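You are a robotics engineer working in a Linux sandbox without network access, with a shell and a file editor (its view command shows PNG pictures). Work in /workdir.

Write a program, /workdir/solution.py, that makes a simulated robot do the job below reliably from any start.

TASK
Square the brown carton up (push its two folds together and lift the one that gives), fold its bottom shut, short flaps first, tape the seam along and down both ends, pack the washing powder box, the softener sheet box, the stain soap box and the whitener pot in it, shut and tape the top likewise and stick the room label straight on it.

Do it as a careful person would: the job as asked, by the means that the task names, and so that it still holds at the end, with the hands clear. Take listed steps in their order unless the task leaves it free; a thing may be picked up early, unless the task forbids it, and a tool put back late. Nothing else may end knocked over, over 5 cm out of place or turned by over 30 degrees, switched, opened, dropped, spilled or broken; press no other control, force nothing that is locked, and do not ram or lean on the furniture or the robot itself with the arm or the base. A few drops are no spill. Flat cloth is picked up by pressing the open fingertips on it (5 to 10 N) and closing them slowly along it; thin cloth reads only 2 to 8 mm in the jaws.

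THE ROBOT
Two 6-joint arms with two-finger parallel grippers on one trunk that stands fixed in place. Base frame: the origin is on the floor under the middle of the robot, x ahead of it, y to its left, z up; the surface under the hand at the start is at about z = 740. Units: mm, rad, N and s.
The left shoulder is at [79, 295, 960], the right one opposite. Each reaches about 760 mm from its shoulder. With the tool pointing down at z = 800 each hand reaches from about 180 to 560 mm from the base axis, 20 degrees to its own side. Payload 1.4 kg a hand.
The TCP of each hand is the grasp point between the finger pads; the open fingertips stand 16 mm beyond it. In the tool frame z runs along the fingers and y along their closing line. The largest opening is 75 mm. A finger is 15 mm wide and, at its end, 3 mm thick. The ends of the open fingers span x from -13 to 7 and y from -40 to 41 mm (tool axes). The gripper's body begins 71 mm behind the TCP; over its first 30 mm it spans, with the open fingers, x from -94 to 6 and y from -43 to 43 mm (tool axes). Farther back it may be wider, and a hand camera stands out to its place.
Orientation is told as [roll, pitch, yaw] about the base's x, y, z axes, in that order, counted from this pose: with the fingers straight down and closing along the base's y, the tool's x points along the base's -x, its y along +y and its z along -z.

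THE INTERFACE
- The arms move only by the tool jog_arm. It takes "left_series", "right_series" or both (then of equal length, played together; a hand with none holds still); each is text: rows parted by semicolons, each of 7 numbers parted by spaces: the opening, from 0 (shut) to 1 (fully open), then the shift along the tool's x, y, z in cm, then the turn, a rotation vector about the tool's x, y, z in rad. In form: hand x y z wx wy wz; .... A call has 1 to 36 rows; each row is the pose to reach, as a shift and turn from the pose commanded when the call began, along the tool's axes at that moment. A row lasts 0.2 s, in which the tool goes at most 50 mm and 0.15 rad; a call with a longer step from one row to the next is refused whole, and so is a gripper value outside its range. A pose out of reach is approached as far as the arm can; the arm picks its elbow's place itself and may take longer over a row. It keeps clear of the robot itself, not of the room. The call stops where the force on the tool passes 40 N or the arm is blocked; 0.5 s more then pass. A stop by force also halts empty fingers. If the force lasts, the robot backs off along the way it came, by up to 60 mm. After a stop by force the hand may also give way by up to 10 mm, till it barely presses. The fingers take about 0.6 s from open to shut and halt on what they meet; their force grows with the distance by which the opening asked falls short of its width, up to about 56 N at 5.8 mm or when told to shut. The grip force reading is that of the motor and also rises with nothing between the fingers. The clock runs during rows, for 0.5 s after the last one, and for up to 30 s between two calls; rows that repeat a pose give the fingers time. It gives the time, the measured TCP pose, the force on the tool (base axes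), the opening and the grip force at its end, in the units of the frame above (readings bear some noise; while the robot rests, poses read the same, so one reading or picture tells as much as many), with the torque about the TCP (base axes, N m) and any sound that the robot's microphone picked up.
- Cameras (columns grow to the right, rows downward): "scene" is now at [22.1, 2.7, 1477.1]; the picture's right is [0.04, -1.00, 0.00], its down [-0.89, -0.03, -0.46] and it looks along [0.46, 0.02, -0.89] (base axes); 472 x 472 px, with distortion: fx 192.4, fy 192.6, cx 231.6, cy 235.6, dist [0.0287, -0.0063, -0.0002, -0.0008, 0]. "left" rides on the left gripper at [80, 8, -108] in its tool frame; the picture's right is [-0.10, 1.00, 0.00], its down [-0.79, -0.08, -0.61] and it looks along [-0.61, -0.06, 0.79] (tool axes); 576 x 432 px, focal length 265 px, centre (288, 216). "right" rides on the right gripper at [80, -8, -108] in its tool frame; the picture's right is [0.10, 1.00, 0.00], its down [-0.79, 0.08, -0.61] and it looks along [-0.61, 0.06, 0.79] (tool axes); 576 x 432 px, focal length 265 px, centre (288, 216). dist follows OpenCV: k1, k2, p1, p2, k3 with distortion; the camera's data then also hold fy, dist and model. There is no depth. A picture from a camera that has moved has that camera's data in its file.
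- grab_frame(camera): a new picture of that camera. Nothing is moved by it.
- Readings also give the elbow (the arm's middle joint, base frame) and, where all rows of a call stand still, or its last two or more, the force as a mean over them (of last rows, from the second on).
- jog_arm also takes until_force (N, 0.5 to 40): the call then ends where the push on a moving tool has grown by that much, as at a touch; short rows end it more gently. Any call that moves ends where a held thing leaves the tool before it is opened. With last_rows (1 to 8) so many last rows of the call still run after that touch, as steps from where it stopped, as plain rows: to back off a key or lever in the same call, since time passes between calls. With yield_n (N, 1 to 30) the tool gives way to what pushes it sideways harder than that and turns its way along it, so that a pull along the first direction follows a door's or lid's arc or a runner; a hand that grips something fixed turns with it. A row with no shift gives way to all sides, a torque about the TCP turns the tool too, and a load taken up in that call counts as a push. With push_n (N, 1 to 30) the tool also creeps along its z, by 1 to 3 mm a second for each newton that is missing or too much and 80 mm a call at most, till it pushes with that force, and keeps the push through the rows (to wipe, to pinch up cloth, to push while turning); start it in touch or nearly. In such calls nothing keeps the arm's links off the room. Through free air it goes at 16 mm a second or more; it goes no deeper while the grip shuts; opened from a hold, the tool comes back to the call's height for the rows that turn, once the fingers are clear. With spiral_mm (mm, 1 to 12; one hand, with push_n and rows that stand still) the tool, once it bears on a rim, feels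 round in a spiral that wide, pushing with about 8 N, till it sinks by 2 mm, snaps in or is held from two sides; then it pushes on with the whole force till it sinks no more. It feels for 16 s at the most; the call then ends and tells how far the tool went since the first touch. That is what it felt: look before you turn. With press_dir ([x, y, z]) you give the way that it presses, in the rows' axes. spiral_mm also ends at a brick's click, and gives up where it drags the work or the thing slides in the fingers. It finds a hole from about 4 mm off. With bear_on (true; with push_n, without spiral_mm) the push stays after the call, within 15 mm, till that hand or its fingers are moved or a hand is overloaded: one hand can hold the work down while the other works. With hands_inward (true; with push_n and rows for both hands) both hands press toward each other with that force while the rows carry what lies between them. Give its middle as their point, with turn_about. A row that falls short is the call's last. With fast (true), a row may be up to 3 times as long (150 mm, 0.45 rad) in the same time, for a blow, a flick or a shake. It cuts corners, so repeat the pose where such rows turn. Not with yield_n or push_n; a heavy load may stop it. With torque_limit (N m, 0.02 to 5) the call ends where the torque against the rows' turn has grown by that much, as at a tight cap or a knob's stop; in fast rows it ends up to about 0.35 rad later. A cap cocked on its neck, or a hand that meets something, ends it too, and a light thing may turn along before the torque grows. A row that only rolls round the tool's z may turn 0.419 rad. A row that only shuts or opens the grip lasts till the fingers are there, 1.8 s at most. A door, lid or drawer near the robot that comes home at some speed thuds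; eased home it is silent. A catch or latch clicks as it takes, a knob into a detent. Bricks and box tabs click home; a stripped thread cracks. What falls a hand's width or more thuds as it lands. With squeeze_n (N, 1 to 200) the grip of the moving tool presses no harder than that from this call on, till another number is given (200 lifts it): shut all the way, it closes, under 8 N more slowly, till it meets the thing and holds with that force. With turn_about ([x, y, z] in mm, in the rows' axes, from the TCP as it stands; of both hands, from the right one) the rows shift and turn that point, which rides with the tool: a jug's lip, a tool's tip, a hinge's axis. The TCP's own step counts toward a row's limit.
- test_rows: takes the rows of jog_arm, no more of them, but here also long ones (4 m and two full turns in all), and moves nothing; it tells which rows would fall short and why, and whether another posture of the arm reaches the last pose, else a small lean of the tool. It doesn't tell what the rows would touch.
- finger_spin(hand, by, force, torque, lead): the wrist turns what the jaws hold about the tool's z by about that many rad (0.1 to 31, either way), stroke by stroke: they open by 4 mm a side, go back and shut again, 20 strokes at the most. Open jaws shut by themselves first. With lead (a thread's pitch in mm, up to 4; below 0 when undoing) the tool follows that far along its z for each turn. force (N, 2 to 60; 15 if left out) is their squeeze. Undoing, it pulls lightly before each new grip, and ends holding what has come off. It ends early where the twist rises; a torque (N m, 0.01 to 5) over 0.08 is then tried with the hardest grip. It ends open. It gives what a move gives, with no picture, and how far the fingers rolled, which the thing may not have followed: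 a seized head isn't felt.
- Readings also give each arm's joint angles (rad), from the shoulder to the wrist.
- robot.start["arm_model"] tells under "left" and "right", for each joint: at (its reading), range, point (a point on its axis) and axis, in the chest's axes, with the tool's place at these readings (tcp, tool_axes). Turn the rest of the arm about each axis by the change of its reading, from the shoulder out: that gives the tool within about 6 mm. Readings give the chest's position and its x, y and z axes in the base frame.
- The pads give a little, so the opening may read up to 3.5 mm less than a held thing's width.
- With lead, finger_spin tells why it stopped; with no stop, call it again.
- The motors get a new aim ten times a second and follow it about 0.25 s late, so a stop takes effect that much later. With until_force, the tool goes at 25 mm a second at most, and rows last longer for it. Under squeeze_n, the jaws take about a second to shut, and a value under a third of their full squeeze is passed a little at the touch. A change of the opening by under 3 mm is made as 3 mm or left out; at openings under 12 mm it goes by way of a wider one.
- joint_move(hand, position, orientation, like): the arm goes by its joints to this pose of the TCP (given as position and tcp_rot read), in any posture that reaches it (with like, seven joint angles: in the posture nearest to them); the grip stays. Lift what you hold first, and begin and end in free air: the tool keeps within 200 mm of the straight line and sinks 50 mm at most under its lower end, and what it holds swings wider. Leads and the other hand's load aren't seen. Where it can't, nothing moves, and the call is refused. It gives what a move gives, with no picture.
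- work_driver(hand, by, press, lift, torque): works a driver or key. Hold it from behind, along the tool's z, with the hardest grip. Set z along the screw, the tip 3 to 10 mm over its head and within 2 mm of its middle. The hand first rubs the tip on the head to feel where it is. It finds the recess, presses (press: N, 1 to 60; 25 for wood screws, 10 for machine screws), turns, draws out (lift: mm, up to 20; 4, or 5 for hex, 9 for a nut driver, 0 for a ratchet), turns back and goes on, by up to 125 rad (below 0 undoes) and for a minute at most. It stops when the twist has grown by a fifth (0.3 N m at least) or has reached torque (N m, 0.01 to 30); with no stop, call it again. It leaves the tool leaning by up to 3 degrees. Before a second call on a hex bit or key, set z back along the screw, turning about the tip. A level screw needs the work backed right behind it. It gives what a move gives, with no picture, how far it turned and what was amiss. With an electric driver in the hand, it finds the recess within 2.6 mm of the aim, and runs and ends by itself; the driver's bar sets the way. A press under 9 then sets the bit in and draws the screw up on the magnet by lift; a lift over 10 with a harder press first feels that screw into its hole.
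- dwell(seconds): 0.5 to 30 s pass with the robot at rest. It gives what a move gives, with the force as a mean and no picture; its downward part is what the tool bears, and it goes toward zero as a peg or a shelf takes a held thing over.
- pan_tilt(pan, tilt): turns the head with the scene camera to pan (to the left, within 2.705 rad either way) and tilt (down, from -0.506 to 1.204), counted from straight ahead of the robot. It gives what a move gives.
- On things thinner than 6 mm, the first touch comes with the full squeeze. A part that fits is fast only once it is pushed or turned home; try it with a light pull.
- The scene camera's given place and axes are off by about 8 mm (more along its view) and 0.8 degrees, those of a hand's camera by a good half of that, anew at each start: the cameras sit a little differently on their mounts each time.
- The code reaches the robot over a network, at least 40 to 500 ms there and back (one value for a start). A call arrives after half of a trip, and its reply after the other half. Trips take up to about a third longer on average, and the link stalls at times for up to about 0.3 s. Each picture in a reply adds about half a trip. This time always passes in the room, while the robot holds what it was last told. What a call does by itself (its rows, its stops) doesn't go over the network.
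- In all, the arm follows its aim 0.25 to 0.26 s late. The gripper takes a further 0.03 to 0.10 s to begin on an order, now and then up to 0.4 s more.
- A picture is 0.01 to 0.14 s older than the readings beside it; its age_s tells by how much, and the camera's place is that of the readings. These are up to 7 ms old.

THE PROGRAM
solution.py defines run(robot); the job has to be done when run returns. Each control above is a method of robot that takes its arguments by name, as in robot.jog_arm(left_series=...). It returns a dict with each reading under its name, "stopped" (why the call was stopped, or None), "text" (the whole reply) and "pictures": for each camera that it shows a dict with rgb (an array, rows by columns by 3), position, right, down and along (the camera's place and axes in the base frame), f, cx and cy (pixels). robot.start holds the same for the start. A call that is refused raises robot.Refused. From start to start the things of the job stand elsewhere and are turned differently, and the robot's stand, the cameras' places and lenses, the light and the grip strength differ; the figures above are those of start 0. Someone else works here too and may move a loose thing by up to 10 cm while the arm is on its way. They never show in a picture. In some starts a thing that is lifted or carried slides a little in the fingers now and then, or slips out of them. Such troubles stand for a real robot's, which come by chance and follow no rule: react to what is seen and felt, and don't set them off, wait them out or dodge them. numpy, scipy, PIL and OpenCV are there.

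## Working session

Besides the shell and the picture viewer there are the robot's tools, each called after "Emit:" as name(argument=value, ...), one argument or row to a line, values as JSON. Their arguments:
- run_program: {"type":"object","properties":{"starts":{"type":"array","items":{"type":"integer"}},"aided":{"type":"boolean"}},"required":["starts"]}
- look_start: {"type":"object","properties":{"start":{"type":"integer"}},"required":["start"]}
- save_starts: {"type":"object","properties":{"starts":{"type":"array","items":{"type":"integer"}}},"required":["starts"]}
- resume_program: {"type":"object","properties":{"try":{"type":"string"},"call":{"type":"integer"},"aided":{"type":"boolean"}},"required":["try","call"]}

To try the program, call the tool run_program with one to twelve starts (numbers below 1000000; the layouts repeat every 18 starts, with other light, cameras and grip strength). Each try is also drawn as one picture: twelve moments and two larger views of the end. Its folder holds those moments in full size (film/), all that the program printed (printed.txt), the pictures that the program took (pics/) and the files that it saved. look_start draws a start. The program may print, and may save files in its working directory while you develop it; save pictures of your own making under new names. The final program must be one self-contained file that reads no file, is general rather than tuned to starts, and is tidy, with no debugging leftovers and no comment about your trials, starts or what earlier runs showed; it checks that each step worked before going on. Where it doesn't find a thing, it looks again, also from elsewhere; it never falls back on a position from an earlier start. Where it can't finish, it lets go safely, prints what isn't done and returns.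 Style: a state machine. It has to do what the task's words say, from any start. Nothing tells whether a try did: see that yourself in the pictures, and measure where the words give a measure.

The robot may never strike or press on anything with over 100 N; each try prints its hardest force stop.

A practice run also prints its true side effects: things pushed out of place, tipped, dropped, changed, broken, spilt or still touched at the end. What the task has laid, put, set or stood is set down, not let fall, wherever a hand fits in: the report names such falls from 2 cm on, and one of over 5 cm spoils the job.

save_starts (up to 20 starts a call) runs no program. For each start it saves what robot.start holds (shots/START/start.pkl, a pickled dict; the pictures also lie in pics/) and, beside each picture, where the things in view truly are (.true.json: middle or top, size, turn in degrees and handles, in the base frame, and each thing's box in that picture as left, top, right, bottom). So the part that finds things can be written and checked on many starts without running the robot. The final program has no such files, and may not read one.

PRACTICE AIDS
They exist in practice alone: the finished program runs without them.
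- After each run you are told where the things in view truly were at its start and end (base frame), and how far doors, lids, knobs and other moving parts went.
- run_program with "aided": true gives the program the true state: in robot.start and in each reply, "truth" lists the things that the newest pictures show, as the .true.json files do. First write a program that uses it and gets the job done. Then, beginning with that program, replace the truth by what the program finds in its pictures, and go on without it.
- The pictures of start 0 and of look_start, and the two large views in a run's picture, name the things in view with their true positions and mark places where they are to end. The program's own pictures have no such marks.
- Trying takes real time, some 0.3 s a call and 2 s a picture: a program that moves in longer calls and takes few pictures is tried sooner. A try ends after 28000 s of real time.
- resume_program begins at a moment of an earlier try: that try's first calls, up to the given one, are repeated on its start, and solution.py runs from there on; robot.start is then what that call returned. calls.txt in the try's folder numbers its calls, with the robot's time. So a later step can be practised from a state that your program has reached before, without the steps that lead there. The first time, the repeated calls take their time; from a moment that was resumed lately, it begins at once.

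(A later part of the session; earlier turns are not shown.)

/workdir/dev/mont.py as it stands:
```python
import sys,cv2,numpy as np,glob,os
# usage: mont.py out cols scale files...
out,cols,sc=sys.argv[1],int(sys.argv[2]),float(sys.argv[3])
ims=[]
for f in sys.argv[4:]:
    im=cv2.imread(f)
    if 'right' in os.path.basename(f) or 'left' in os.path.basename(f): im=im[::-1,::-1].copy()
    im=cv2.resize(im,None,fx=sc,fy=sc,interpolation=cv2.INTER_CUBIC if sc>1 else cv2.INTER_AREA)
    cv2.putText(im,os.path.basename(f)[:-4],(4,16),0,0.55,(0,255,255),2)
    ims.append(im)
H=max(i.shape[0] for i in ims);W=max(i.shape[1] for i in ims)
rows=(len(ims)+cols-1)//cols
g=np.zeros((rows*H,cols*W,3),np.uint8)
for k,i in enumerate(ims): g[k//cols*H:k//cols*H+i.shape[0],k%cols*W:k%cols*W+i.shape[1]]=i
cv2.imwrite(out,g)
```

View /workdir/tmp/a.png

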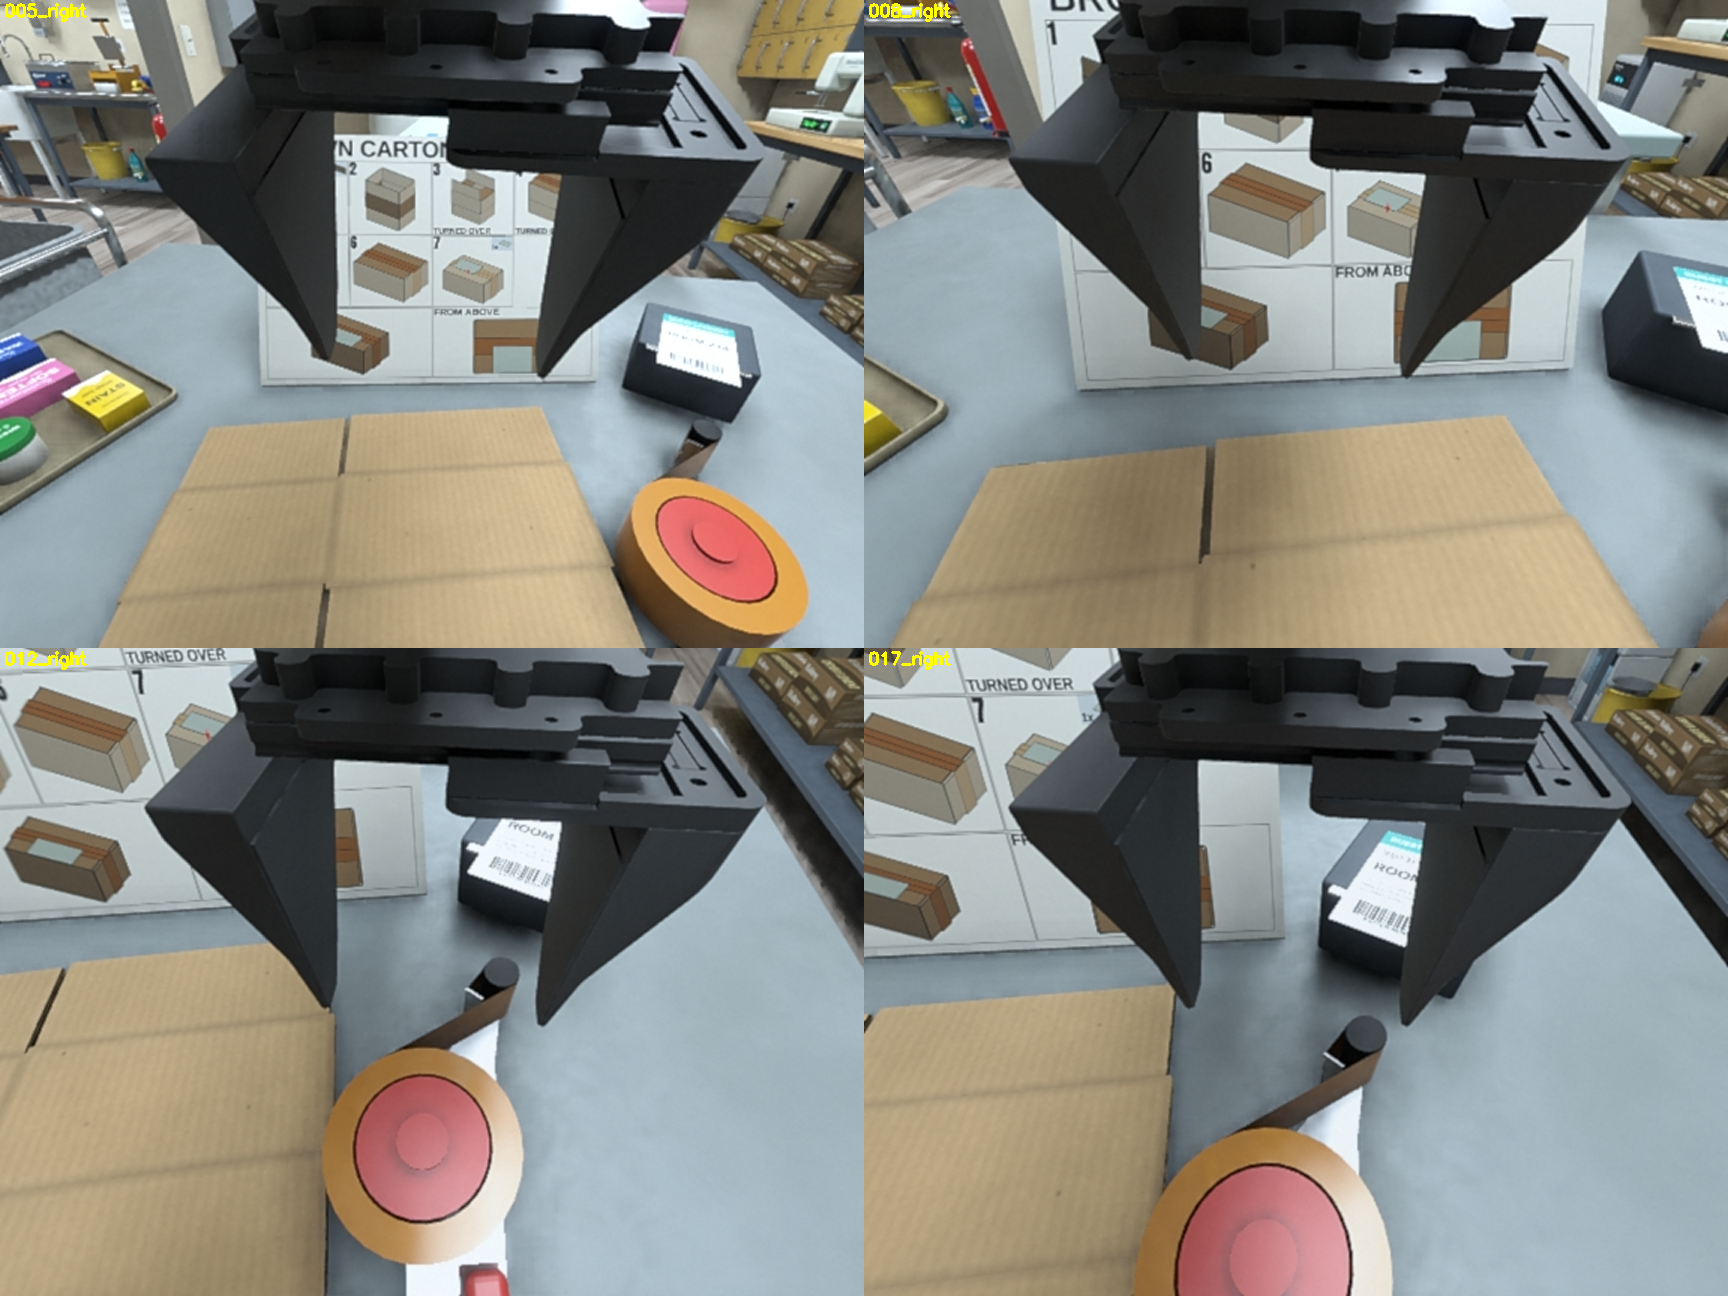

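View /workdir/tmp/b.png

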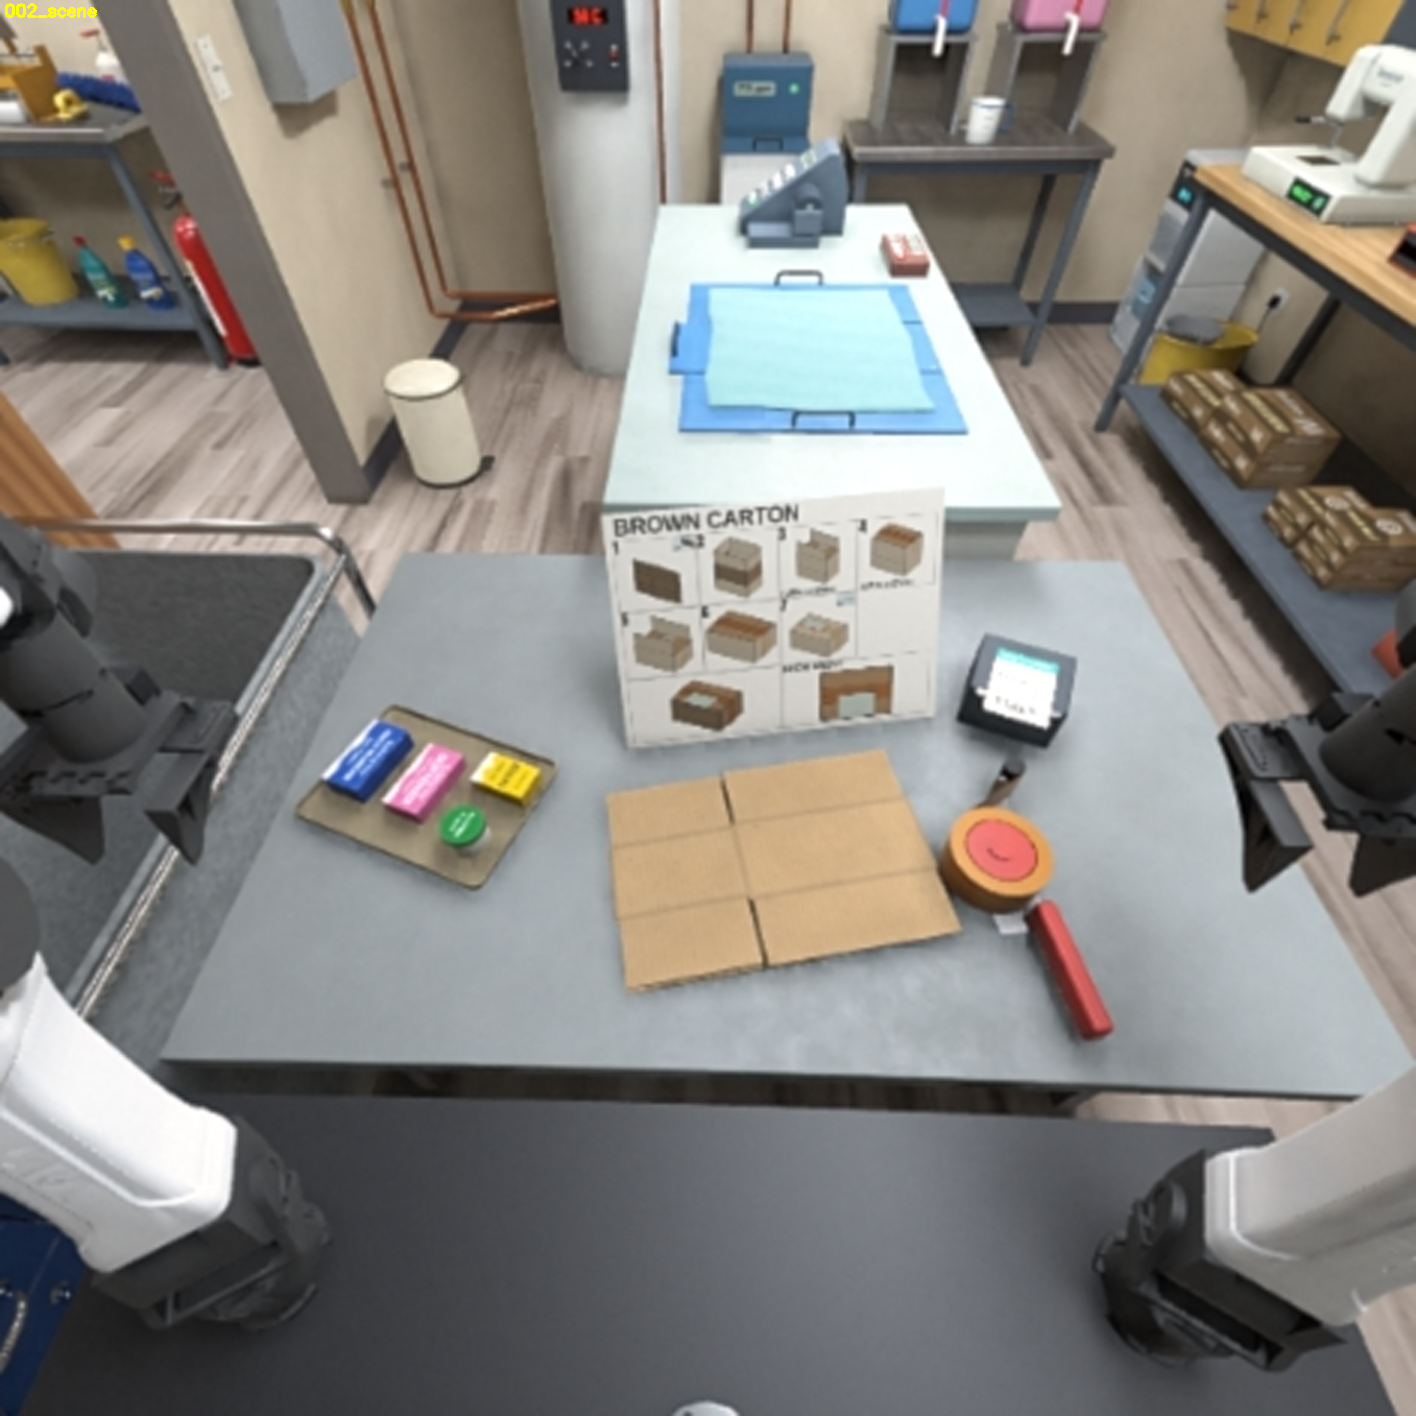

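```bash
cd /workdir; cat > tmp/kin.py <<'EOF'
import pickle,numpy as np
from scipy.spatial.transform import Rotation as Rot
np.set_printoptions(precision=3,suppress=True,linewidth=200)
for i in (0,1,2,3):
  s=pickle.load(open(f'shots/{i}/start.pkl','rb'))
  for h in ('left','right'):
    m=s['arm_model'][h]
    P=np.array(m['point']);A=np.array(m['axis']);at=np.array(m['at']);t=np.array(m['tcp']);T=np.array(m['tool_axes']).T
    q=np.array([0,0,0,np.pi/2,np.pi/2,np.pi/2,0])
    for j in range(7):
        if j==2: continue
        R=Rot.from_rotvec(A[j]/np.linalg.norm(A[j])*(q[j]-at[j])).as_matrix()
        P[j+1:]=(P[j+1:]-P[j])@R.T+P[j]; A[j+1:]=A[j+1:]@R.T; t=R@(t-P[j])+P[j]; T=R@T
    print(h,P.round(1).tolist(),A.round(3).tolist(),t,T.round(3).tolist())
  print(s['scene'] if 'scene' in s else '', s['pictures']['scene']['position'], s['pictures']['scene']['f'], s['head pan, tilt'])
EOF
python3 tmp/kin.py; python3 -c "
import pickle
for i in range(18):
    s=pickle.load(open(f'shots/{i}/start.pkl','rb')); p=s['pictures']
    print(i,p['scene']['position'],p['scene']['f'],p['scene']['dist'],p['scene']['rgb'].shape,s['head pan, tilt'],p['left']['f'],p['right']['f'],s['left_position'],s['right_position'],s['chest position'])
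"
```

```text
left [[60.0, 300.0, -40.9], [80.0, 300.0, -0.0], [80.0, 300.0, -0.0], [80.0, 299.9, 264.0], [325.0, 300.0, 324.0], [364.5, 300.1, 250.0], [325.1, 300.0, 214.7]] [[0.0, 0.0, -1.0], [-0.0, 1.0, 0.0], [0.0, 0.0, 0.0], [-0.0, 1.0, -0.0], [-0.0, 1.0, -0.0], [1.0, 0.0, 0.0], [-0.0, -0.0, 1.0]] [280.997 299.988  83.719] [[-1.0, -0.0, 0.0], [-0.0, 1.0, 0.0], [-0.0, 0.0, -1.0]]
right [[60.0, -300.0, -40.9], [80.0, -300.0, 0.0], [80.0, -300.0, 0.0], [79.9, -300.0, 264.0], [325.0, -300.0, 324.0], [364.5, -300.0, 250.0], [325.0, -300.0, 214.7]] [[0.0, 0.0, 1.0], [0.0, 1.0, 0.0], [0.0, 0.0, 0.0], [0.0, 1.0, 0.0], [0.0, 1.0, 0.0], [-1.0, 0.0, -0.0], [0.0, -0.0, -1.0]] [ 280.965 -300.071   83.646] [[-1.0, 0.0, 0.0], [0.0, 1.0, -0.0], [0.0, -0.0, -1.0]]
 [  22.1    2.7 1477.1] 192.4 [0.038, 1.096]
left [[60.0, 300.0, -40.9], [80.0, 300.0, -0.0], [80.0, 300.0, -0.0], [79.9, 300.0, 264.0], [325.0, 300.0, 324.0], [364.5, 300.0, 250.0], [325.0, 300.0, 214.7]] [[0.0, 0.0, -1.0], [0.0, 1.0, 0.0], [0.0, 0.0, 0.0], [0.0, 1.0, -0.0], [0.0, 1.0, -0.0], [1.0, -0.0, 0.0], [0.0, -0.0, 1.0]] [280.969 300.016  83.76 ] [[-1.0, -0.0, -0.0], [-0.0, 1.0, 0.0], [-0.0, -0.0, -1.0]]
right [[60.0, -300.0, -40.9], [79.9, -300.0, -0.0], [79.9, -300.0, -0.0], [79.9, -300.0, 264.0], [325.0, -300.0, 324.0], [364.5, -300.0, 250.1], [325.0, -300.0, 214.7]] [[0.0, 0.0, 1.0], [0.0, 1.0, 0.0], [0.0, 0.0, 0.0], [0.0, 1.0, -0.0], [0.0, 1.0, -0.0], [-1.0, 0.0, -0.0], [-0.0, 0.0, -1.0]] [ 280.941 -300.011   83.761] [[-1.0, 0.0, -0.0], [0.0, 1.0, 0.0], [0.0, 0.0, -1.0]]
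 [  28.9   -4.8 1483.7] 205.4 [-0.065, 1.004]
left [[60.0, 300.0, -40.9], [80.0, 300.0, -0.0], [80.0, 300.0, -0.0], [80.0, 300.0, 264.0], [325.0, 299.9, 324.0], [364.5, 300.0, 250.0], [325.0, 300.0, 214.7]] [[0.0, 0.0, -1.0], [-0.0, 1.0, 0.0], [0.0, 0.0, 0.0], [-0.0, 1.0, 0.0], [-0.0, 1.0, 0.0], [1.0, 0.0, 0.0], [0.0, -0.0, 1.0]] [281.046 300.029  83.666] [[-1.0, -0.0, -0.0], [-0.0, 1.0, 0.0], [-0.0, 0.0, -1.0]]
right [[60.0, -300.0, -40.9], [80.0, -300.0, 0.0], [80.0, -300.0, 0.0], [79.9, -300.0, 264.0], [324.9, -300.0, 324.0], [364.5, -299.9, 250.0], [325.0, -300.0, 214.7]] [[0.0, 0.0, 1.0], [-0.0, 1.0, 0.0], [0.0, 0.0, 0.0], [-0.0, 1.0, 0.0], [-0.0, 1.0, 0.0], [-1.0, -0.0, -0.0], [0.0, 0.0, -1.0]] [ 280.982 -299.951   83.732] [[-1.0, 0.0, 0.0], [0.0, 1.0, 0.0], [-0.0, 0.0, -1.0]]
 [  24.6   -6.3 1479.5] 184.0 [-0.089, 1.061]
left [[60.0, 300.0, -40.9], [80.0, 300.0, 0.0], [80.0, 300.0, 0.0], [80.0, 300.0, 264.0], [325.0, 300.0, 324.0], [364.5, 300.0, 250.0], [325.0, 300.0, 214.7]] [[0.0, 0.0, -1.0], [0.0, 1.0, 0.0], [0.0, 0.0, 0.0], [0.0, 1.0, 0.0], [0.0, 1.0, 0.0], [1.0, -0.0, -0.0], [0.0, -0.0, 1.0]] [281.017 299.954  83.71 ] [[-1.0, -0.0, -0.0], [-0.0, 1.0, 0.0], [-0.0, 0.0, -1.0]]
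right [[60.0, -300.0, -40.9], [80.0, -299.9, 0.0], [80.0, -299.9, 0.0], [80.0, -299.9, 264.0], [325.0, -300.0, 324.0], [364.5, -300.0, 250.0], [325.0, -300.0, 214.7]] [[0.0, 0.0, 1.0], [-0.0, 1.0, 0.0], [0.0, 0.0, 0.0], [-0.0, 1.0, -0.0], [-0.0, 1.0, -0.0], [-1.0, -0.0, 0.0], [0.0, 0.0, -1.0]] [ 280.911 -300.041   83.689] [[-1.0, -0.0, 0.0], [-0.0, 1.0, 0.0], [0.0, 0.0, -1.0]]
 [  22.8   -0.1 1477.6] 215.9 [-0.002, 1.087]
0 [  22.1    2.7 1477.1] 192.4 [ 0.0287 -0.0063 -0.0002 -0.0008  0.    ] (472, 472, 3) [0.038, 1.096] 264.8 264.8 [322.5, 227.3, 993.4] [268.5, -33.4, 955.5] [-0.0, -0.1, 960.1]
1 [  28.9   -4.8 1483.7] 205.4 [ 0.0287 -0.0063 -0.0002 -0.0008  0.    ] (472, 472, 3) [-0.065, 1.004] 264.8 264.8 [300.2, 551.2, 955.7] [323.6, -87.3, 954.5] [-0.2, 0.2, 960.3]
2 [  24.6   -6.3 1479.5] 184.0 [ 0.0287 -0.0063 -0.0002 -0.0008  0.    ] (472, 472, 3) [-0.089, 1.061] 264.8 264.8 [303.2, 144.6, 1010.1] [305.1, -132.9, 954.6] [-0.1, -0.1, 959.9]
3 [ 2.2800e+01 -1.0000e-01  1.4776e+03] 215.9 [ 0.0287 -0.0063 -0.0002 -0.0008  0.    ] (472, 472, 3) [-0.002, 1.087] 264.8 264.8 [347.8, 190.3, 954.4] [305.5, -127.3, 979.3] [-0.0, -0.0, 959.9]
4 [2.2500e+01 1.4000e+00 1.4773e+03] 242.2 [ 0.0287 -0.0063 -0.0002 -0.0008  0.    ] (472, 472, 3) [0.021, 1.093] 264.8 264.8 [312.7, 244.5, 1019.5] [319.4, -96.2, 975.7] [-0.1, 0.1, 960.0]
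5 [  38.5    2.9 1495.1] 213.7 [ 0.0287 -0.0063 -0.0002 -0.0008  0.    ] (472, 472, 3) [0.035, 0.86] 264.8 264.8 [230.9, 497.9, 1002.7] [268.5, -42.9, 954.9] [-0.2, 0.1, 960.1]
6 [  37.4    2.5 1493.7] 234.8 [ 0.0287 -0.0063 -0.0002 -0.0008  0.    ] (472, 472, 3) [0.03, 0.878] 264.8 264.8 [277.6, 572.3, 955.8] [319.0, -87.9, 955.3] [-0.0, -0.1, 959.9]
7 [  26.6   -3.2 1481.3] 212.1 [ 0.0287 -0.0063 -0.0002 -0.0008  0.    ] (472, 472, 3) [-0.045, 1.037] 264.8 264.8 [316.0, 533.1, 956.1] [254.3, -91.3, 1013.7] [0.0, -0.0, 959.9]
8 [  20.8   -1.9 1475.9] 235.2 [ 0.0287 -0.0063 -0.0002 -0.0008  0.    ] (472, 472, 3) [-0.028, 1.114] 264.8 264.8 [339.1, 255.6, 953.8] [268.3, -57.5, 954.6] [-0.0, -0.0, 960.0]
9 [  22.1    3.5 1477.1] 178.9 [ 0.0287 -0.0063 -0.0002 -0.0008  0.    ] (472, 472, 3) [0.052, 1.096] 264.8 264.8 [328.1, 225.4, 1005.4] [269.8, -16.8, 957.2] [0.0, 0.2, 959.9]
10 [3.0400e+01 9.0000e-01 1.4852e+03] 205.1 [ 0.0287 -0.0063 -0.0002 -0.0008  0.    ] (472, 472, 3) [0.012, 0.984] 264.8 264.8 [321.6, 526.0, 956.2] [306.9, -126.6, 998.2] [0.1, -0.1, 960.1]
11 [  28.3    7.1 1483.2] 237.2 [ 0.0287 -0.0063 -0.0002 -0.0008  0.    ] (472, 472, 3) [0.094, 1.011] 264.8 264.8 [325.3, 224.0, 953.7] [270.9, -20.1, 954.3] [0.1, 0.2, 960.0]
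12 [  19.9   -2.  1475.1] 234.7 [ 0.0287 -0.0063 -0.0002 -0.0008  0.    ] (472, 472, 3) [-0.031, 1.124] 264.8 264.8 [267.8, 579.0, 954.8] [321.9, -87.2, 954.9] [0.1, 0.1, 960.1]
13 [  27.     1.8 1481.5] 244.3 [ 0.0287 -0.0063 -0.0002 -0.0008  0.    ] (472, 472, 3) [0.024, 1.033] 264.8 264.8 [317.7, 235.0, 1007.1] [267.9, -61.8, 954.4] [-0.1, -0.0, 960.0]
14 [2.7800e+01 1.1000e+00 1.4824e+03] 218.7 [ 0.0287 -0.0063 -0.0002 -0.0008  0.    ] (472, 472, 3) [0.016, 1.021] 264.8 264.8 [360.3, 226.8, 954.9] [259.8, -85.4, 1013.7] [0.2, -0.1, 959.9]
15 [  22.     5.6 1477.1] 204.6 [ 0.0287 -0.0063 -0.0002 -0.0008  0.    ] (472, 472, 3) [0.082, 1.096] 264.8 264.8 [235.2, 497.0, 971.8] [268.6, -55.0, 953.4] [0.2, -0.1, 960.0]
16 [  37.     6.1 1493.4] 208.8 [ 0.0287 -0.0063 -0.0002 -0.0008  0.    ] (472, 472, 3) [0.073, 0.881] 264.8 264.8 [302.7, 551.8, 955.2] [255.2, -89.0, 1000.1] [-0.0, -0.1, 960.0]
17 [  40.    -2.3 1496.3] 212.5 [ 0.0287 -0.0063 -0.0002 -0.0008  0.    ] (472, 472, 3) [-0.026, 0.841] 264.8 264.8 [340.7, 198.0, 954.7] [252.9, -96.7, 1018.5] [0.0, 0.2, 960.0]
```

```bash
cd /workdir; cat > dev/lib.py <<'EOF'
import numpy as np, cv2, time, os, pickle, json
from scipy.spatial.transform import Rotation as Rot
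np.set_printoptions(precision=1,suppress=True,linewidth=220)
R0=np.diag([-1.,1,-1])
def V(*a): return np.array(a,float)
def unit(v): v=np.asarray(v,float); return v/np.linalg.norm(v)
def rpy2R(r): return Rot.from_euler('xyz',r).as_matrix()@R0
def R2rpy(R): return Rot.from_matrix(R@R0).as_euler('xyz')
def ori(r=0,p=0,y=0): return rpy2R(np.radians([r,p,y]))
def rot(ax,deg): return Rot.from_rotvec(unit(ax)*np.radians(deg)).as_matrix()
def rx(d): return rot([1,0,0],d)
def ry(d): return rot([0,1,0],d)
def rz(d): return rot([0,0,1],d)
def frame(z,x):
    z=unit(z); x=unit(np.asarray(x,float)-z*np.dot(x,z)); return np.column_stack([x,np.cross(z,x),z])
SIDE={'left':1,'right':-1}
LO=np.array([-2.58,-1.535,0.035,-1.535,0.035,-2.059]); HI=np.array([3.019,2.059,3.054,1.535,3.106,2.059])
def ik(h,p,R):
    s=SIDE[h]; W=np.asarray(p,float)-R@V(44,0,166.3)-V(60,300*s,960)
    a1=np.arctan2(W[1],W[0]); Q=rz(-np.degrees(a1))@R; z=Q[:,2]
    a5=np.arcsin(np.clip(z[1],-1,1)); ph=np.arctan2(-z[0],-z[2])
    M=(ry(np.degrees(ph))@rx(np.degrees(a5))).T@Q@R0; a6=np.arctan2(M[1,0],M[0,0])
    u=np.hypot(W[0],W[1])-20+74*np.sin(ph); v=W[2]+74*np.cos(ph); d=np.hypot(u,v)
    L1,L2=264,np.hypot(245,60); c=(d*d-L1*L1-L2*L2)/(2*L1*L2)
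    e=np.arccos(np.clip(c,-1,1)); a2=np.arctan2(u,v)-np.arctan2(L2*np.sin(e),L1+L2*np.cos(e))
    a3=e-np.arctan2(245,60); a4=ph-a2-a3
    q=V(-s*a1,a2,a3+np.pi/2,a4+np.pi/2,s*a5+np.pi/2,s*a6)
    mg=min(np.min(q-LO),np.min(HI-q),(L1+L2-d)/60)
    return q,mg
def fk(h,q):
    s=SIDE[h]; D=np.degrees; P=[]
    R=rz(D(-s*q[0])); p=V(60,300*s,960)+R@V(20,0,0); P.append(p)
    R=R@ry(D(q[1])); p=p+R@V(0,0,264); P.append(p)
    R=R@ry(D(q[2])-90); p=p+R@V(245,0,60); P.append(p)
    R=R@ry(D(q[3])-90); p=p+R@V(0,0,-74); P.append(p)
    R=R@rx(s*(D(q[4])-90))@rz(s*D(q[5]))@R0; p=p+R@V(44,0,166.3); P.append(p)
    return P,R
def q6(r,h): q=r[h+'_joint angles']; return V(q[0],q[1],*q[3:])
class Bot:
    def __init__(s,robot):
        s.r=robot; s.last=robot.start; s.n=0; s.truth=robot.start.get('truth',[])
        s.cmd={h:s.pose(h) for h in ('left','right')}
        s.g={h:min(1,s.last[h+'_grip_width']/74.5) for h in ('left','right')}
        s.log=[]
    def got(s,r):
        s.n+=1
        if 'left_position' in r: s.last=r
        if 'truth' in r: s.truth=r['truth']
        return r
    def T(s,name):
        for t in s.truth:
            if t['name']==name or t['name']=='brown carton '+name: return t
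    def pose(s,h): return np.array(s.last[h+'_position'],float),rpy2R(s.last[h+'_tcp_rot'])
    def F(s,h): return np.array(s.last[h+'_wrist_force'])
    def pic(s,c,tag=None):
        r=s.got(s.r.grab_frame(camera=c)); p=r['pictures'][c]
        if tag: cv2.imwrite(f'{s.n:03d}_{c}_{tag}.png',p['rgb'][...,::-1])
        return p
    def head(s,pan,tilt): return s.got(s.r.pan_tilt(pan=pan,tilt=tilt))
    def dwell(s,t): return s.got(s.r.dwell(seconds=t))
    def jm(s,h,p,R,**k):
        s.got(s.r.joint_move(hand=h,position=[float(x) for x in p],orientation=[float(x) for x in R2rpy(R)],**k))
        s.cmd[h]=(np.array(p,float),R)
        return s.last
    def path(s,wps,step=40,rstep=0.13,hold=0,**k):
        """wps: list of dicts hand->(p,R[,g])"""
        hands=[h for h in ('left','right') if any(h in w for w in wps)]
        cur={h:(*s.cmd[h],s.g[h]) for h in hands}; rows=[]
        for w in wps:
            nx={h:cur[h] for h in hands}
            for h in hands:
                if h in w:
                    t=w[h]; nx[h]=(cur[h][0] if t[0] is None else np.array(t[0],float),cur[h][1] if t[1] is None else t[1],t[2] if len(t)>2 else cur[h][2])
            n=max([w.get('n',1)]+[int(np.ceil(max(np.linalg.norm(nx[h][0]-cur[h][0])/w.get('step',step),Rot.from_matrix(cur[h][1].T@nx[h][1]).magnitude()/rstep)-1e-6)) for h in hands])
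            for i in range(1,n+1):
                rows.append({h:(cur[h][0]+(nx[h][0]-cur[h][0])*i/n,cur[h][1]@Rot.from_rotvec(Rot.from_matrix(cur[h][1].T@nx[h][1]).as_rotvec()*i/n).as_matrix(),nx[h][2]) for h in hands})
            cur=nx
        rows+=[rows[-1]]*hold
        for h in hands:
            ms=[ik(h,r[h][0],r[h][1]) for r in rows]; i=int(np.argmin([m[1] for m in ms]))
            if ms[i][1]<0: print('!! reach',h,'row',i,rows[i][h][0],np.round(ms[i][0],2).tolist(),round(ms[i][1],2))
        while rows:
            part,rows=rows[:36],rows[36:]; kk=dict(k)
            for h in hands:
                p0,Ra=s.cmd[h]
                kk[h+'_series']='; '.join(' '.join('%.4f'%v for v in [r[h][2],*(Ra.T@(r[h][0]-p0)/10),*Rot.from_matrix(Ra.T@r[h][1]).as_rotvec()]) for r in part)
            s.got(s.r.jog_arm(**kk))
            for h in hands: s.cmd[h]=part[-1][h][:2]; s.g[h]=part[-1][h][2]
            extra=[l for l in s.last['text'].split('\n') if not l.startswith(('clock','left_','right_','left joints','right joints','chest','head'))]
            if extra: print('  #',s.n,extra)
            if s.last['stopped'] or 'push_n' in k or 'yield_n' in k:
                for h in hands: s.cmd[h]=s.pose(h)
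                if s.last['stopped']: break
        return s.last
    def move(s,**k):
        w={h:k.pop(h) for h in ('left','right','n') if h in k}
        return s.path([w],**k)
    def settle(s,tol=1.5,it=3,**tg):
        for i in range(it):
            w={}
            for h,t in tg.items():
                p,R=s.pose(h); e=np.array(t[0])-p
                if np.linalg.norm(e)>tol: w[h]=(s.cmd[h][0]+e*0.9,s.cmd[h][1])
            if not w: break
            s.path([w],hold=1)
    def show(s,tag='',hands=('left','right')):
        for h in hands:
            p,R=s.pose(h); c=s.cmd[h]
            print(s.n,tag,h[0],'p',p,'err',p-c[0],'rerr',np.degrees(Rot.from_matrix(R@c[1].T).as_rotvec()),'F',s.F(h),'w',s.last[h+'_grip_width'],s.last[h+'_grasp_force'],s.last['stopped'] or '')
    def carton(s,tag=''):
        o=[]
        for t in s.truth:
            n=t['name']
            if n=='brown carton': o.insert(0,f"C{t['centre']} y{t['yaw']} t{t['tilt']}")
            elif n.startswith('brown carton') and 'now' in t: o.append(''.join(w[0] if w!='bottom' else 'B' for w in n.split()[2:])+'=%g'%t['now'])
        print('   ',tag,o[0] if o else '',' '.join(sorted(o[1:])))
    def save(s):
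        pickle.dump((s.cmd,s.g),open(f'state_{s.n}.pkl','wb'))
def project(pic,P):
    d=np.atleast_2d(P)-pic['position']; z=d@pic['along']; x=d@pic['right']/z; y=d@pic['down']/z
    if 'dist' in pic:
        k1,k2,p1,p2,k3=pic['dist']; r2=x*x+y*y; g=1+k1*r2+k2*r2*r2+k3*r2**3
        x,y=x*g+2*p1*x*y+p2*(r2+2*x*x),y*g+p1*(r2+2*y*y)+2*p2*x*y
    return np.column_stack([pic['cx']+pic['f']*x,pic['cy']+pic.get('fy',pic['f'])*y])
def rays(pic,uv):
    uv=np.atleast_2d(np.asarray(uv,float))
    K=np.array([[pic['f'],0,pic['cx']],[0,pic.get('fy',pic['f']),pic['cy']],[0,0,1]])
    n=cv2.undistortPoints(uv.reshape(-1,1,2),K,np.array(pic.get('dist',np.zeros(5)),float)).reshape(-1,2)
    return n[:,:1]*pic['right']+n[:,1:]*pic['down']+np.array(pic['along'])
def ground(pic,uv,z=740):
    d=rays(pic,uv); return pic['position']+d*((z-pic['position'][2])/d[:,2:])
def loadpic(f):
    p={k:(np.array(v) if isinstance(v,list) else v) for k,v in json.load(open(f[:-4]+'.json')).items()}
    p['rgb']=cv2.imread(f)[...,::-1].copy(); return p
EOF
cd dev; python3 -c "
from lib import *
s=pickle.load(open('../shots/0/start.pkl','rb'))
for h in SIDE:
    q=q6(s,h); P,R=fk(h,q); print(P[-1],s[h+'_position'],np.round(R2rpy(R),3).tolist(),s[h+'_tcp_rot'],np.round(ik(h,s[h+'_position'],rpy2R(s[h+'_tcp_rot']))[0],3).tolist(),q.tolist())
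print(np.round(ik('right',[371.9,-219.8,813.5],ori(0,-4,-87))[0],3).tolist())
p=loadpic('../runs/003_start6/pics/002_scene.png')
for z in (880,893,900): print(ground(p,np.array([[300,1097],[700,1107],[1270,1130]])/3,z))
print(ground(p,np.array([[165,1058],[1350,1100],[402,556],[1125,565],[628,745],[935,717],[628,990],[960,932],[884,751],[607,796]])/3,740))
"
```

```text
[322.8 227.1 993.2] [322.5, 227.3, 993.4] [-0.005, -0.0, -0.009] [-0.005, 0.0, -0.009] [0.232, 0.163, 1.595, 1.382, 1.566, 0.223] [0.232, 0.164, 1.595, 1.381, 1.566, 0.223]
[268.7 -33.5 955.6] [268.5, -33.4, 955.5] [0.013, 0.004, 0.017] [0.012, 0.003, 0.017] [0.809, 0.365, 1.49, 1.281, 1.56, 0.792] [0.808, 0.365, 1.489, 1.281, 1.559, 0.791]
[0.152, 0.368, 2.08, 0.701, 1.64, 1.67]
[[ 149.6  308.7  880. ]
 [ 149.7    1.6  880. ]
 [ 150.  -423.8  880. ]]
[[ 147.2  302.2  893. ]
 [ 147.3    1.6  893. ]
 [ 147.6 -414.8  893. ]]
[[ 145.9  298.7  900. ]
 [ 146.     1.6  900. ]
 [ 146.3 -409.9  900. ]]
[[ 206.1  521.4  740. ]
 [ 203.3 -607.1  740. ]
 [ 977.5  520.9  740. ]
 [ 987.5 -680.9  740. ]
 [ 594.9  107.5  740. ]
 [ 654.8 -309.3  740. ]
 [ 279.4   78.8  740. ]
 [ 352.  -279.   740. ]
 [ 594.9 -231.4  740. ]
 [ 514.6  126.7  740. ]]
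```

```bash
cd /workdir; cat >> dev/lib.py <<'EOF'
def lookpose(h,target,R,dist,ang=17):
    cam=V(80,8*SIDE[h],-108); d=V(-np.sin(np.radians(ang)),0,np.cos(np.radians(ang)))
    return np.asarray(target,float)-R@(cam+d*dist),R
EOF
cat > solution.py <<'EOF'
import sys; sys.path.insert(0,'/workdir/dev')
from lib import *
def run(robot):
    b=Bot(robot)
    b.move(left=([300,450,1000],ori()),right=([300,-450,1000],ori()))
    b.pic('scene')
    def look(h,t,R,d,tag):
        p,R=lookpose(h,t,R,d); print(tag,p,np.round(ik(h,p,R)[0],2).tolist(),ik(h,p,R)[1])
        if ik(h,p,R)[1]>0 and p[2]>790:
            b.move(**{h:(p,R)},hold=3); b.show(tag,[h]); b.pic(h,tag)
    look('right',[600,-100,900],ori(0,-55,25),380,'board')
    look('right',[600,-30,960],ori(0,-65,30),280,'board2')
    look('right',[600,-100,820],ori(0,-50,25),280,'board3')
    b.move(right=([350,-350,1000],ori()))
    look('right',[550,-365,815],ori(0,-30,0),200,'label')
    look('right',[520,-365,800],ori(0,-60,0),200,'label2')
    look('right',[520,-365,800],ori(0,-65,-50),200,'label3')
    b.move(right=([350,-350,1000],ori()))
    look('right',[330,-380,770],ori(0,10,0),300,'gun')
    look('right',[450,-380,770],ori(0,10,0),200,'gun2')
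    look('right',[420,-380,770],ori(0,-30,-80),200,'gun3')
    b.move(right=([400,-400,950],ori()))
    look('right',[420,-380,770],ori(0,-30,80),200,'gun4')
    b.pic('scene')
    print(b.T('red tape gun'),b.T('room label'))
EOF
```

```text
(no output)
```

Emit:
run_program(
  starts=[0],
  aided=true,
)

```text
start 0: the program ran to its end; ended at 36 s after 24 calls; force stops 0; side effects: none; picture: runs/004_start0/film.png
truly, at the start (base frame, mm): brown carton middle [308.0, -19.0, 742.0], turned -90.0 degrees; washing powder box middle [401.0, 391.0, 760.0], turned 145.0 degrees; brown carton inside top [266.0, -19.0, 818.0], turned -90.0 degrees; softener sheet box middle [352.0, 321.0, 757.0], turned 145.0 degrees; stain soap box middle [335.0, 222.0, 757.0], turned 145.0 degrees; whitener pot middle [264.0, 271.0, 764.0], turned 145.0 degrees; room label middle [550.0, -365.0, 815.0], turned -108.0 degrees; brown carton left bottom flap middle [226.0, 17.0, 748.0], turned to 0.0 degrees (shut 90.0, open 0.0); brown carton left wall middle [308.0, 16.0, 748.0], turned to 2.0 degrees (shut 90.0, open 0.0); brown carton front bottom flap middle [222.0, -18.0, 742.0], turned to 0.0 degrees (shut 90.0, open 0.0); brown carton left top flap middle [391.0, 16.0, 748.0], turned to 0.0 degrees (shut 90.0, open 0.0); brown carton front top flap middle [395.0, -19.0, 742.0], turned to 0.0 degrees (shut 90.0, open 0.0); brown carton back bottom flap middle [221.0, -168.0, 751.0], turned to 0.0 degrees (shut 90.0, open 0.0); brown carton back wall middle [307.0, -169.0, 751.0], turned to 178.0 degrees (shut 90.0, open 0.0); goods tray middle [350.0, 319.0, 746.0], turned 145.0 degrees; brown carton back top flap middle [394.0, -169.0, 751.0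], turned to 0.0 degrees (shut 90.0, open 0.0)
truly, at the end (base frame, mm): brown carton middle [308.0, -19.0, 742.0], turned -90.0 degrees; washing powder box middle [401.0, 391.0, 760.0], turned 145.0 degrees; brown carton inside top [266.0, -19.0, 818.0], turned -90.0 degrees; softener sheet box middle [352.0, 321.0, 757.0], turned 145.0 degrees; stain soap box middle [335.0, 222.0, 757.0], turned 145.0 degrees; whitener pot middle [264.0, 271.0, 764.0], turned 145.0 degrees; room label middle [550.0, -365.0, 815.0], turned -108.0 degrees; red tape gun middle [302.0, -385.0, 769.0], turned -17.0 degrees; label feeder middle [575.0, -373.0, 777.0], turned -108.0 degrees; brown carton right top flap middle [390.0, -204.0, 744.0], turned to -0.0 degrees (shut 90.0, open 0.0); brown carton back top flap middle [394.0, -169.0, 751.0], turned to 0.0 degrees (shut 90.0, open 0.0); brown carton back wall middle [307.0, -169.0, 751.0], turned to 178.0 degrees (shut 90.0, open 0.0); goods tray middle [350.0, 319.0, 746.0], turned 145.0 degrees; brown carton right bottom flap middle [225.0, -203.0, 744.0], turned to -0.0 degrees (shut 90.0, open 0.0); brown carton back bottom flap middle [221.0, -168.0, 751.0], turned to 0.0 degrees (shut 90.0, open 0.0); brown carton front top flap middle [395.0, -19.0, 742.0], turned to 0.0 degrees (shut 90.0, open 0.0)
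truly, parts that move: brown carton left bottom flap turns from 90 (shut) to 0 (open) degrees: 0 at the start, 0 to 0 on the way, 0 at the end; brown carton left wall turns from 90 (shut) to 0 (open) degrees: 2 at the start, 2 to 2 on the way, 2 at the end; brown carton front bottom flap turns from 90 (shut) to 0 (open) degrees: 0 at the start, 0 to 0 on the way, 0 at the end; brown carton left top flap turns from 90 (shut) to 0 (open) degrees: 0 at the start, 0 to 0 on the way, 0 at the end; brown carton front top flap turns from 90 (shut) to 0 (open) degrees: 0 at the start, 0 to 0 on the way, 0 at the end; brown carton back bottom flap turns from 90 (shut) to 0 (open) degrees: 0 at the start, 0 to 0 on the way, 0 at the end; brown carton back wall turns from 90 (shut) to 0 (open) degrees: 178 at the start, 178 to 178 on the way, 178 at the end; brown carton back top flap turns from 90 (shut) to 0 (open) degrees: 0 at the start, 0 to 0 on the way, 0 at the end
board [ 390.8 -188.7 1021. ] [0.27, -0.36, 2.22, 0.33, 1.44, -0.09] 0.8356293332865667
3 board r p [ 394.5 -189.7 1020.5] err [ 3.7 -1.  -0.5] rerr [-0.5  0.9  0.6] F [ 5.4 -0.3  2.7] w 74.9 0.0 
board2 [ 469.9  -95.9 1025.8] [0.44, -0.03, 2.06, -0.03, 1.49, -0.04] 0.9916072406310388
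5 board2 r p [ 463.4  -99.4 1019.4] err [-6.5 -3.5 -6.4] rerr [-1.2  1.4  0.6] F [-4.3 -2.1 -0.7] w 74.9 0.1 
board3 [ 484.6 -145.   921.3] [0.33, 0.19, 2.07, 0.01, 1.49, -0.07] 0.9825796935469278
7 board3 r p [ 487.  -145.2  930.8] err [ 2.4 -0.2  9.5] rerr [ 0.8 -1.1 -0.7] F [-2.   0.2  1.2] w 74.9 0.0 
label [ 527.  -357.   897.9] [-0.13, 0.49, 1.57, 0.55, 1.5, -0.12] 0.9819577259768715
10 label r p [ 524.8 -361.1  907. ] err [-2.2 -4.1  9.1] rerr [-1.1 -0.4  0. ] F [ 0.7 -0.1  3.3] w 74.9 0.1 
label2 [ 458.7 -357.   860.3] [-0.2, 0.18, 2.56, -0.63, 1.4, -0.1] 0.49750244834422874
12 label2 r p [ 457.  -355.4  851.9] err [-1.7  1.6 -8.4] rerr [-0.6  2.1  0.3] F [ 5.3  0.  -1.7] w 74.9 0.0 
label3 [ 483.5 -309.   854.7] [0.27, 0.42, 2.2, -0.21, 2.54, 0.74] 0.5686247139117233
14 label3 r p [ 482.8 -308.5  856.7] err [-0.7  0.5  2. ] rerr [ 0.6 -0.2  1. ] F [-5.5 -3.9  1.4] w 74.9 0.1 
gun [ 353.5 -372.   947.5] [-0.19, 0.45, 1.45, 1.42, 1.6, -0.19] 0.11862834478183504
17 gun r p [ 348.8 -367.5  946.8] err [-4.7  4.5 -0.7] rerr [ 0.6  0.8 -0.6] F [-6.1  2.6 -2.1] w 74.9 0.1 
gun2 [ 485.7 -372.   848.3] [-0.14, 1.18, 0.56, 1.57, 1.6, -0.14] -0.034592020588640526
gun3 [ 423.9 -356.   852.9] [-0.03, 0.39, 1.88, 0.75, 2.08, 1.33] 0.72625599616122
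19 gun3 r p [ 426.7 -356.1  860.1] err [ 2.8 -0.1  7.2] rerr [ 0.8 -0.3  0.8] F [ 0.3 -0.9  2.8] w 74.9 0.1 
gun4 [ 408.1 -401.3  852.9] [-0.4, 0.5, 1.71, 1.06, 1.06, -1.83] 0.22440712187664458
22 gun4 r p [ 413.7 -402.   857.1] err [ 5.6 -0.7  4.2] rerr [-1.6 -0.9 -0.1] F [-2.4  3.3  1.8] w 74.9 0.1 
{'name': 'red tape gun', 'centre': [302.0, -385.0, 769.0], 'size': [307.0, 125.0, 58.0], 'yaw': -17.0, 'tilt': 0, 'foot_top_z': [740.0, 798.0], 'handles': [[208.0, -374.0, 769.0]]} {'name': 'room label', 'centre': [550.0, -365.0, 815.0], 'size': [76.0, 114.0, 0.0], 'yaw': -108.0, 'tilt': 0, 'foot_top_z': [814.0, 816.0]}
```

```bash
cd /workdir/runs/004_start0; python3 /workdir/dev/mont.py /workdir/tmp/a.png 2 1.6 *board*.png *label.png; python3 /workdir/dev/mont.py /workdir/tmp/b.png 2 1.6 *label2.png *label3.png *gun3.png *gun4.png;  python3 /workdir/dev/mont.py /workdir/tmp/c.png 1 2.5 *gun.png
```

```text
(no output)
```

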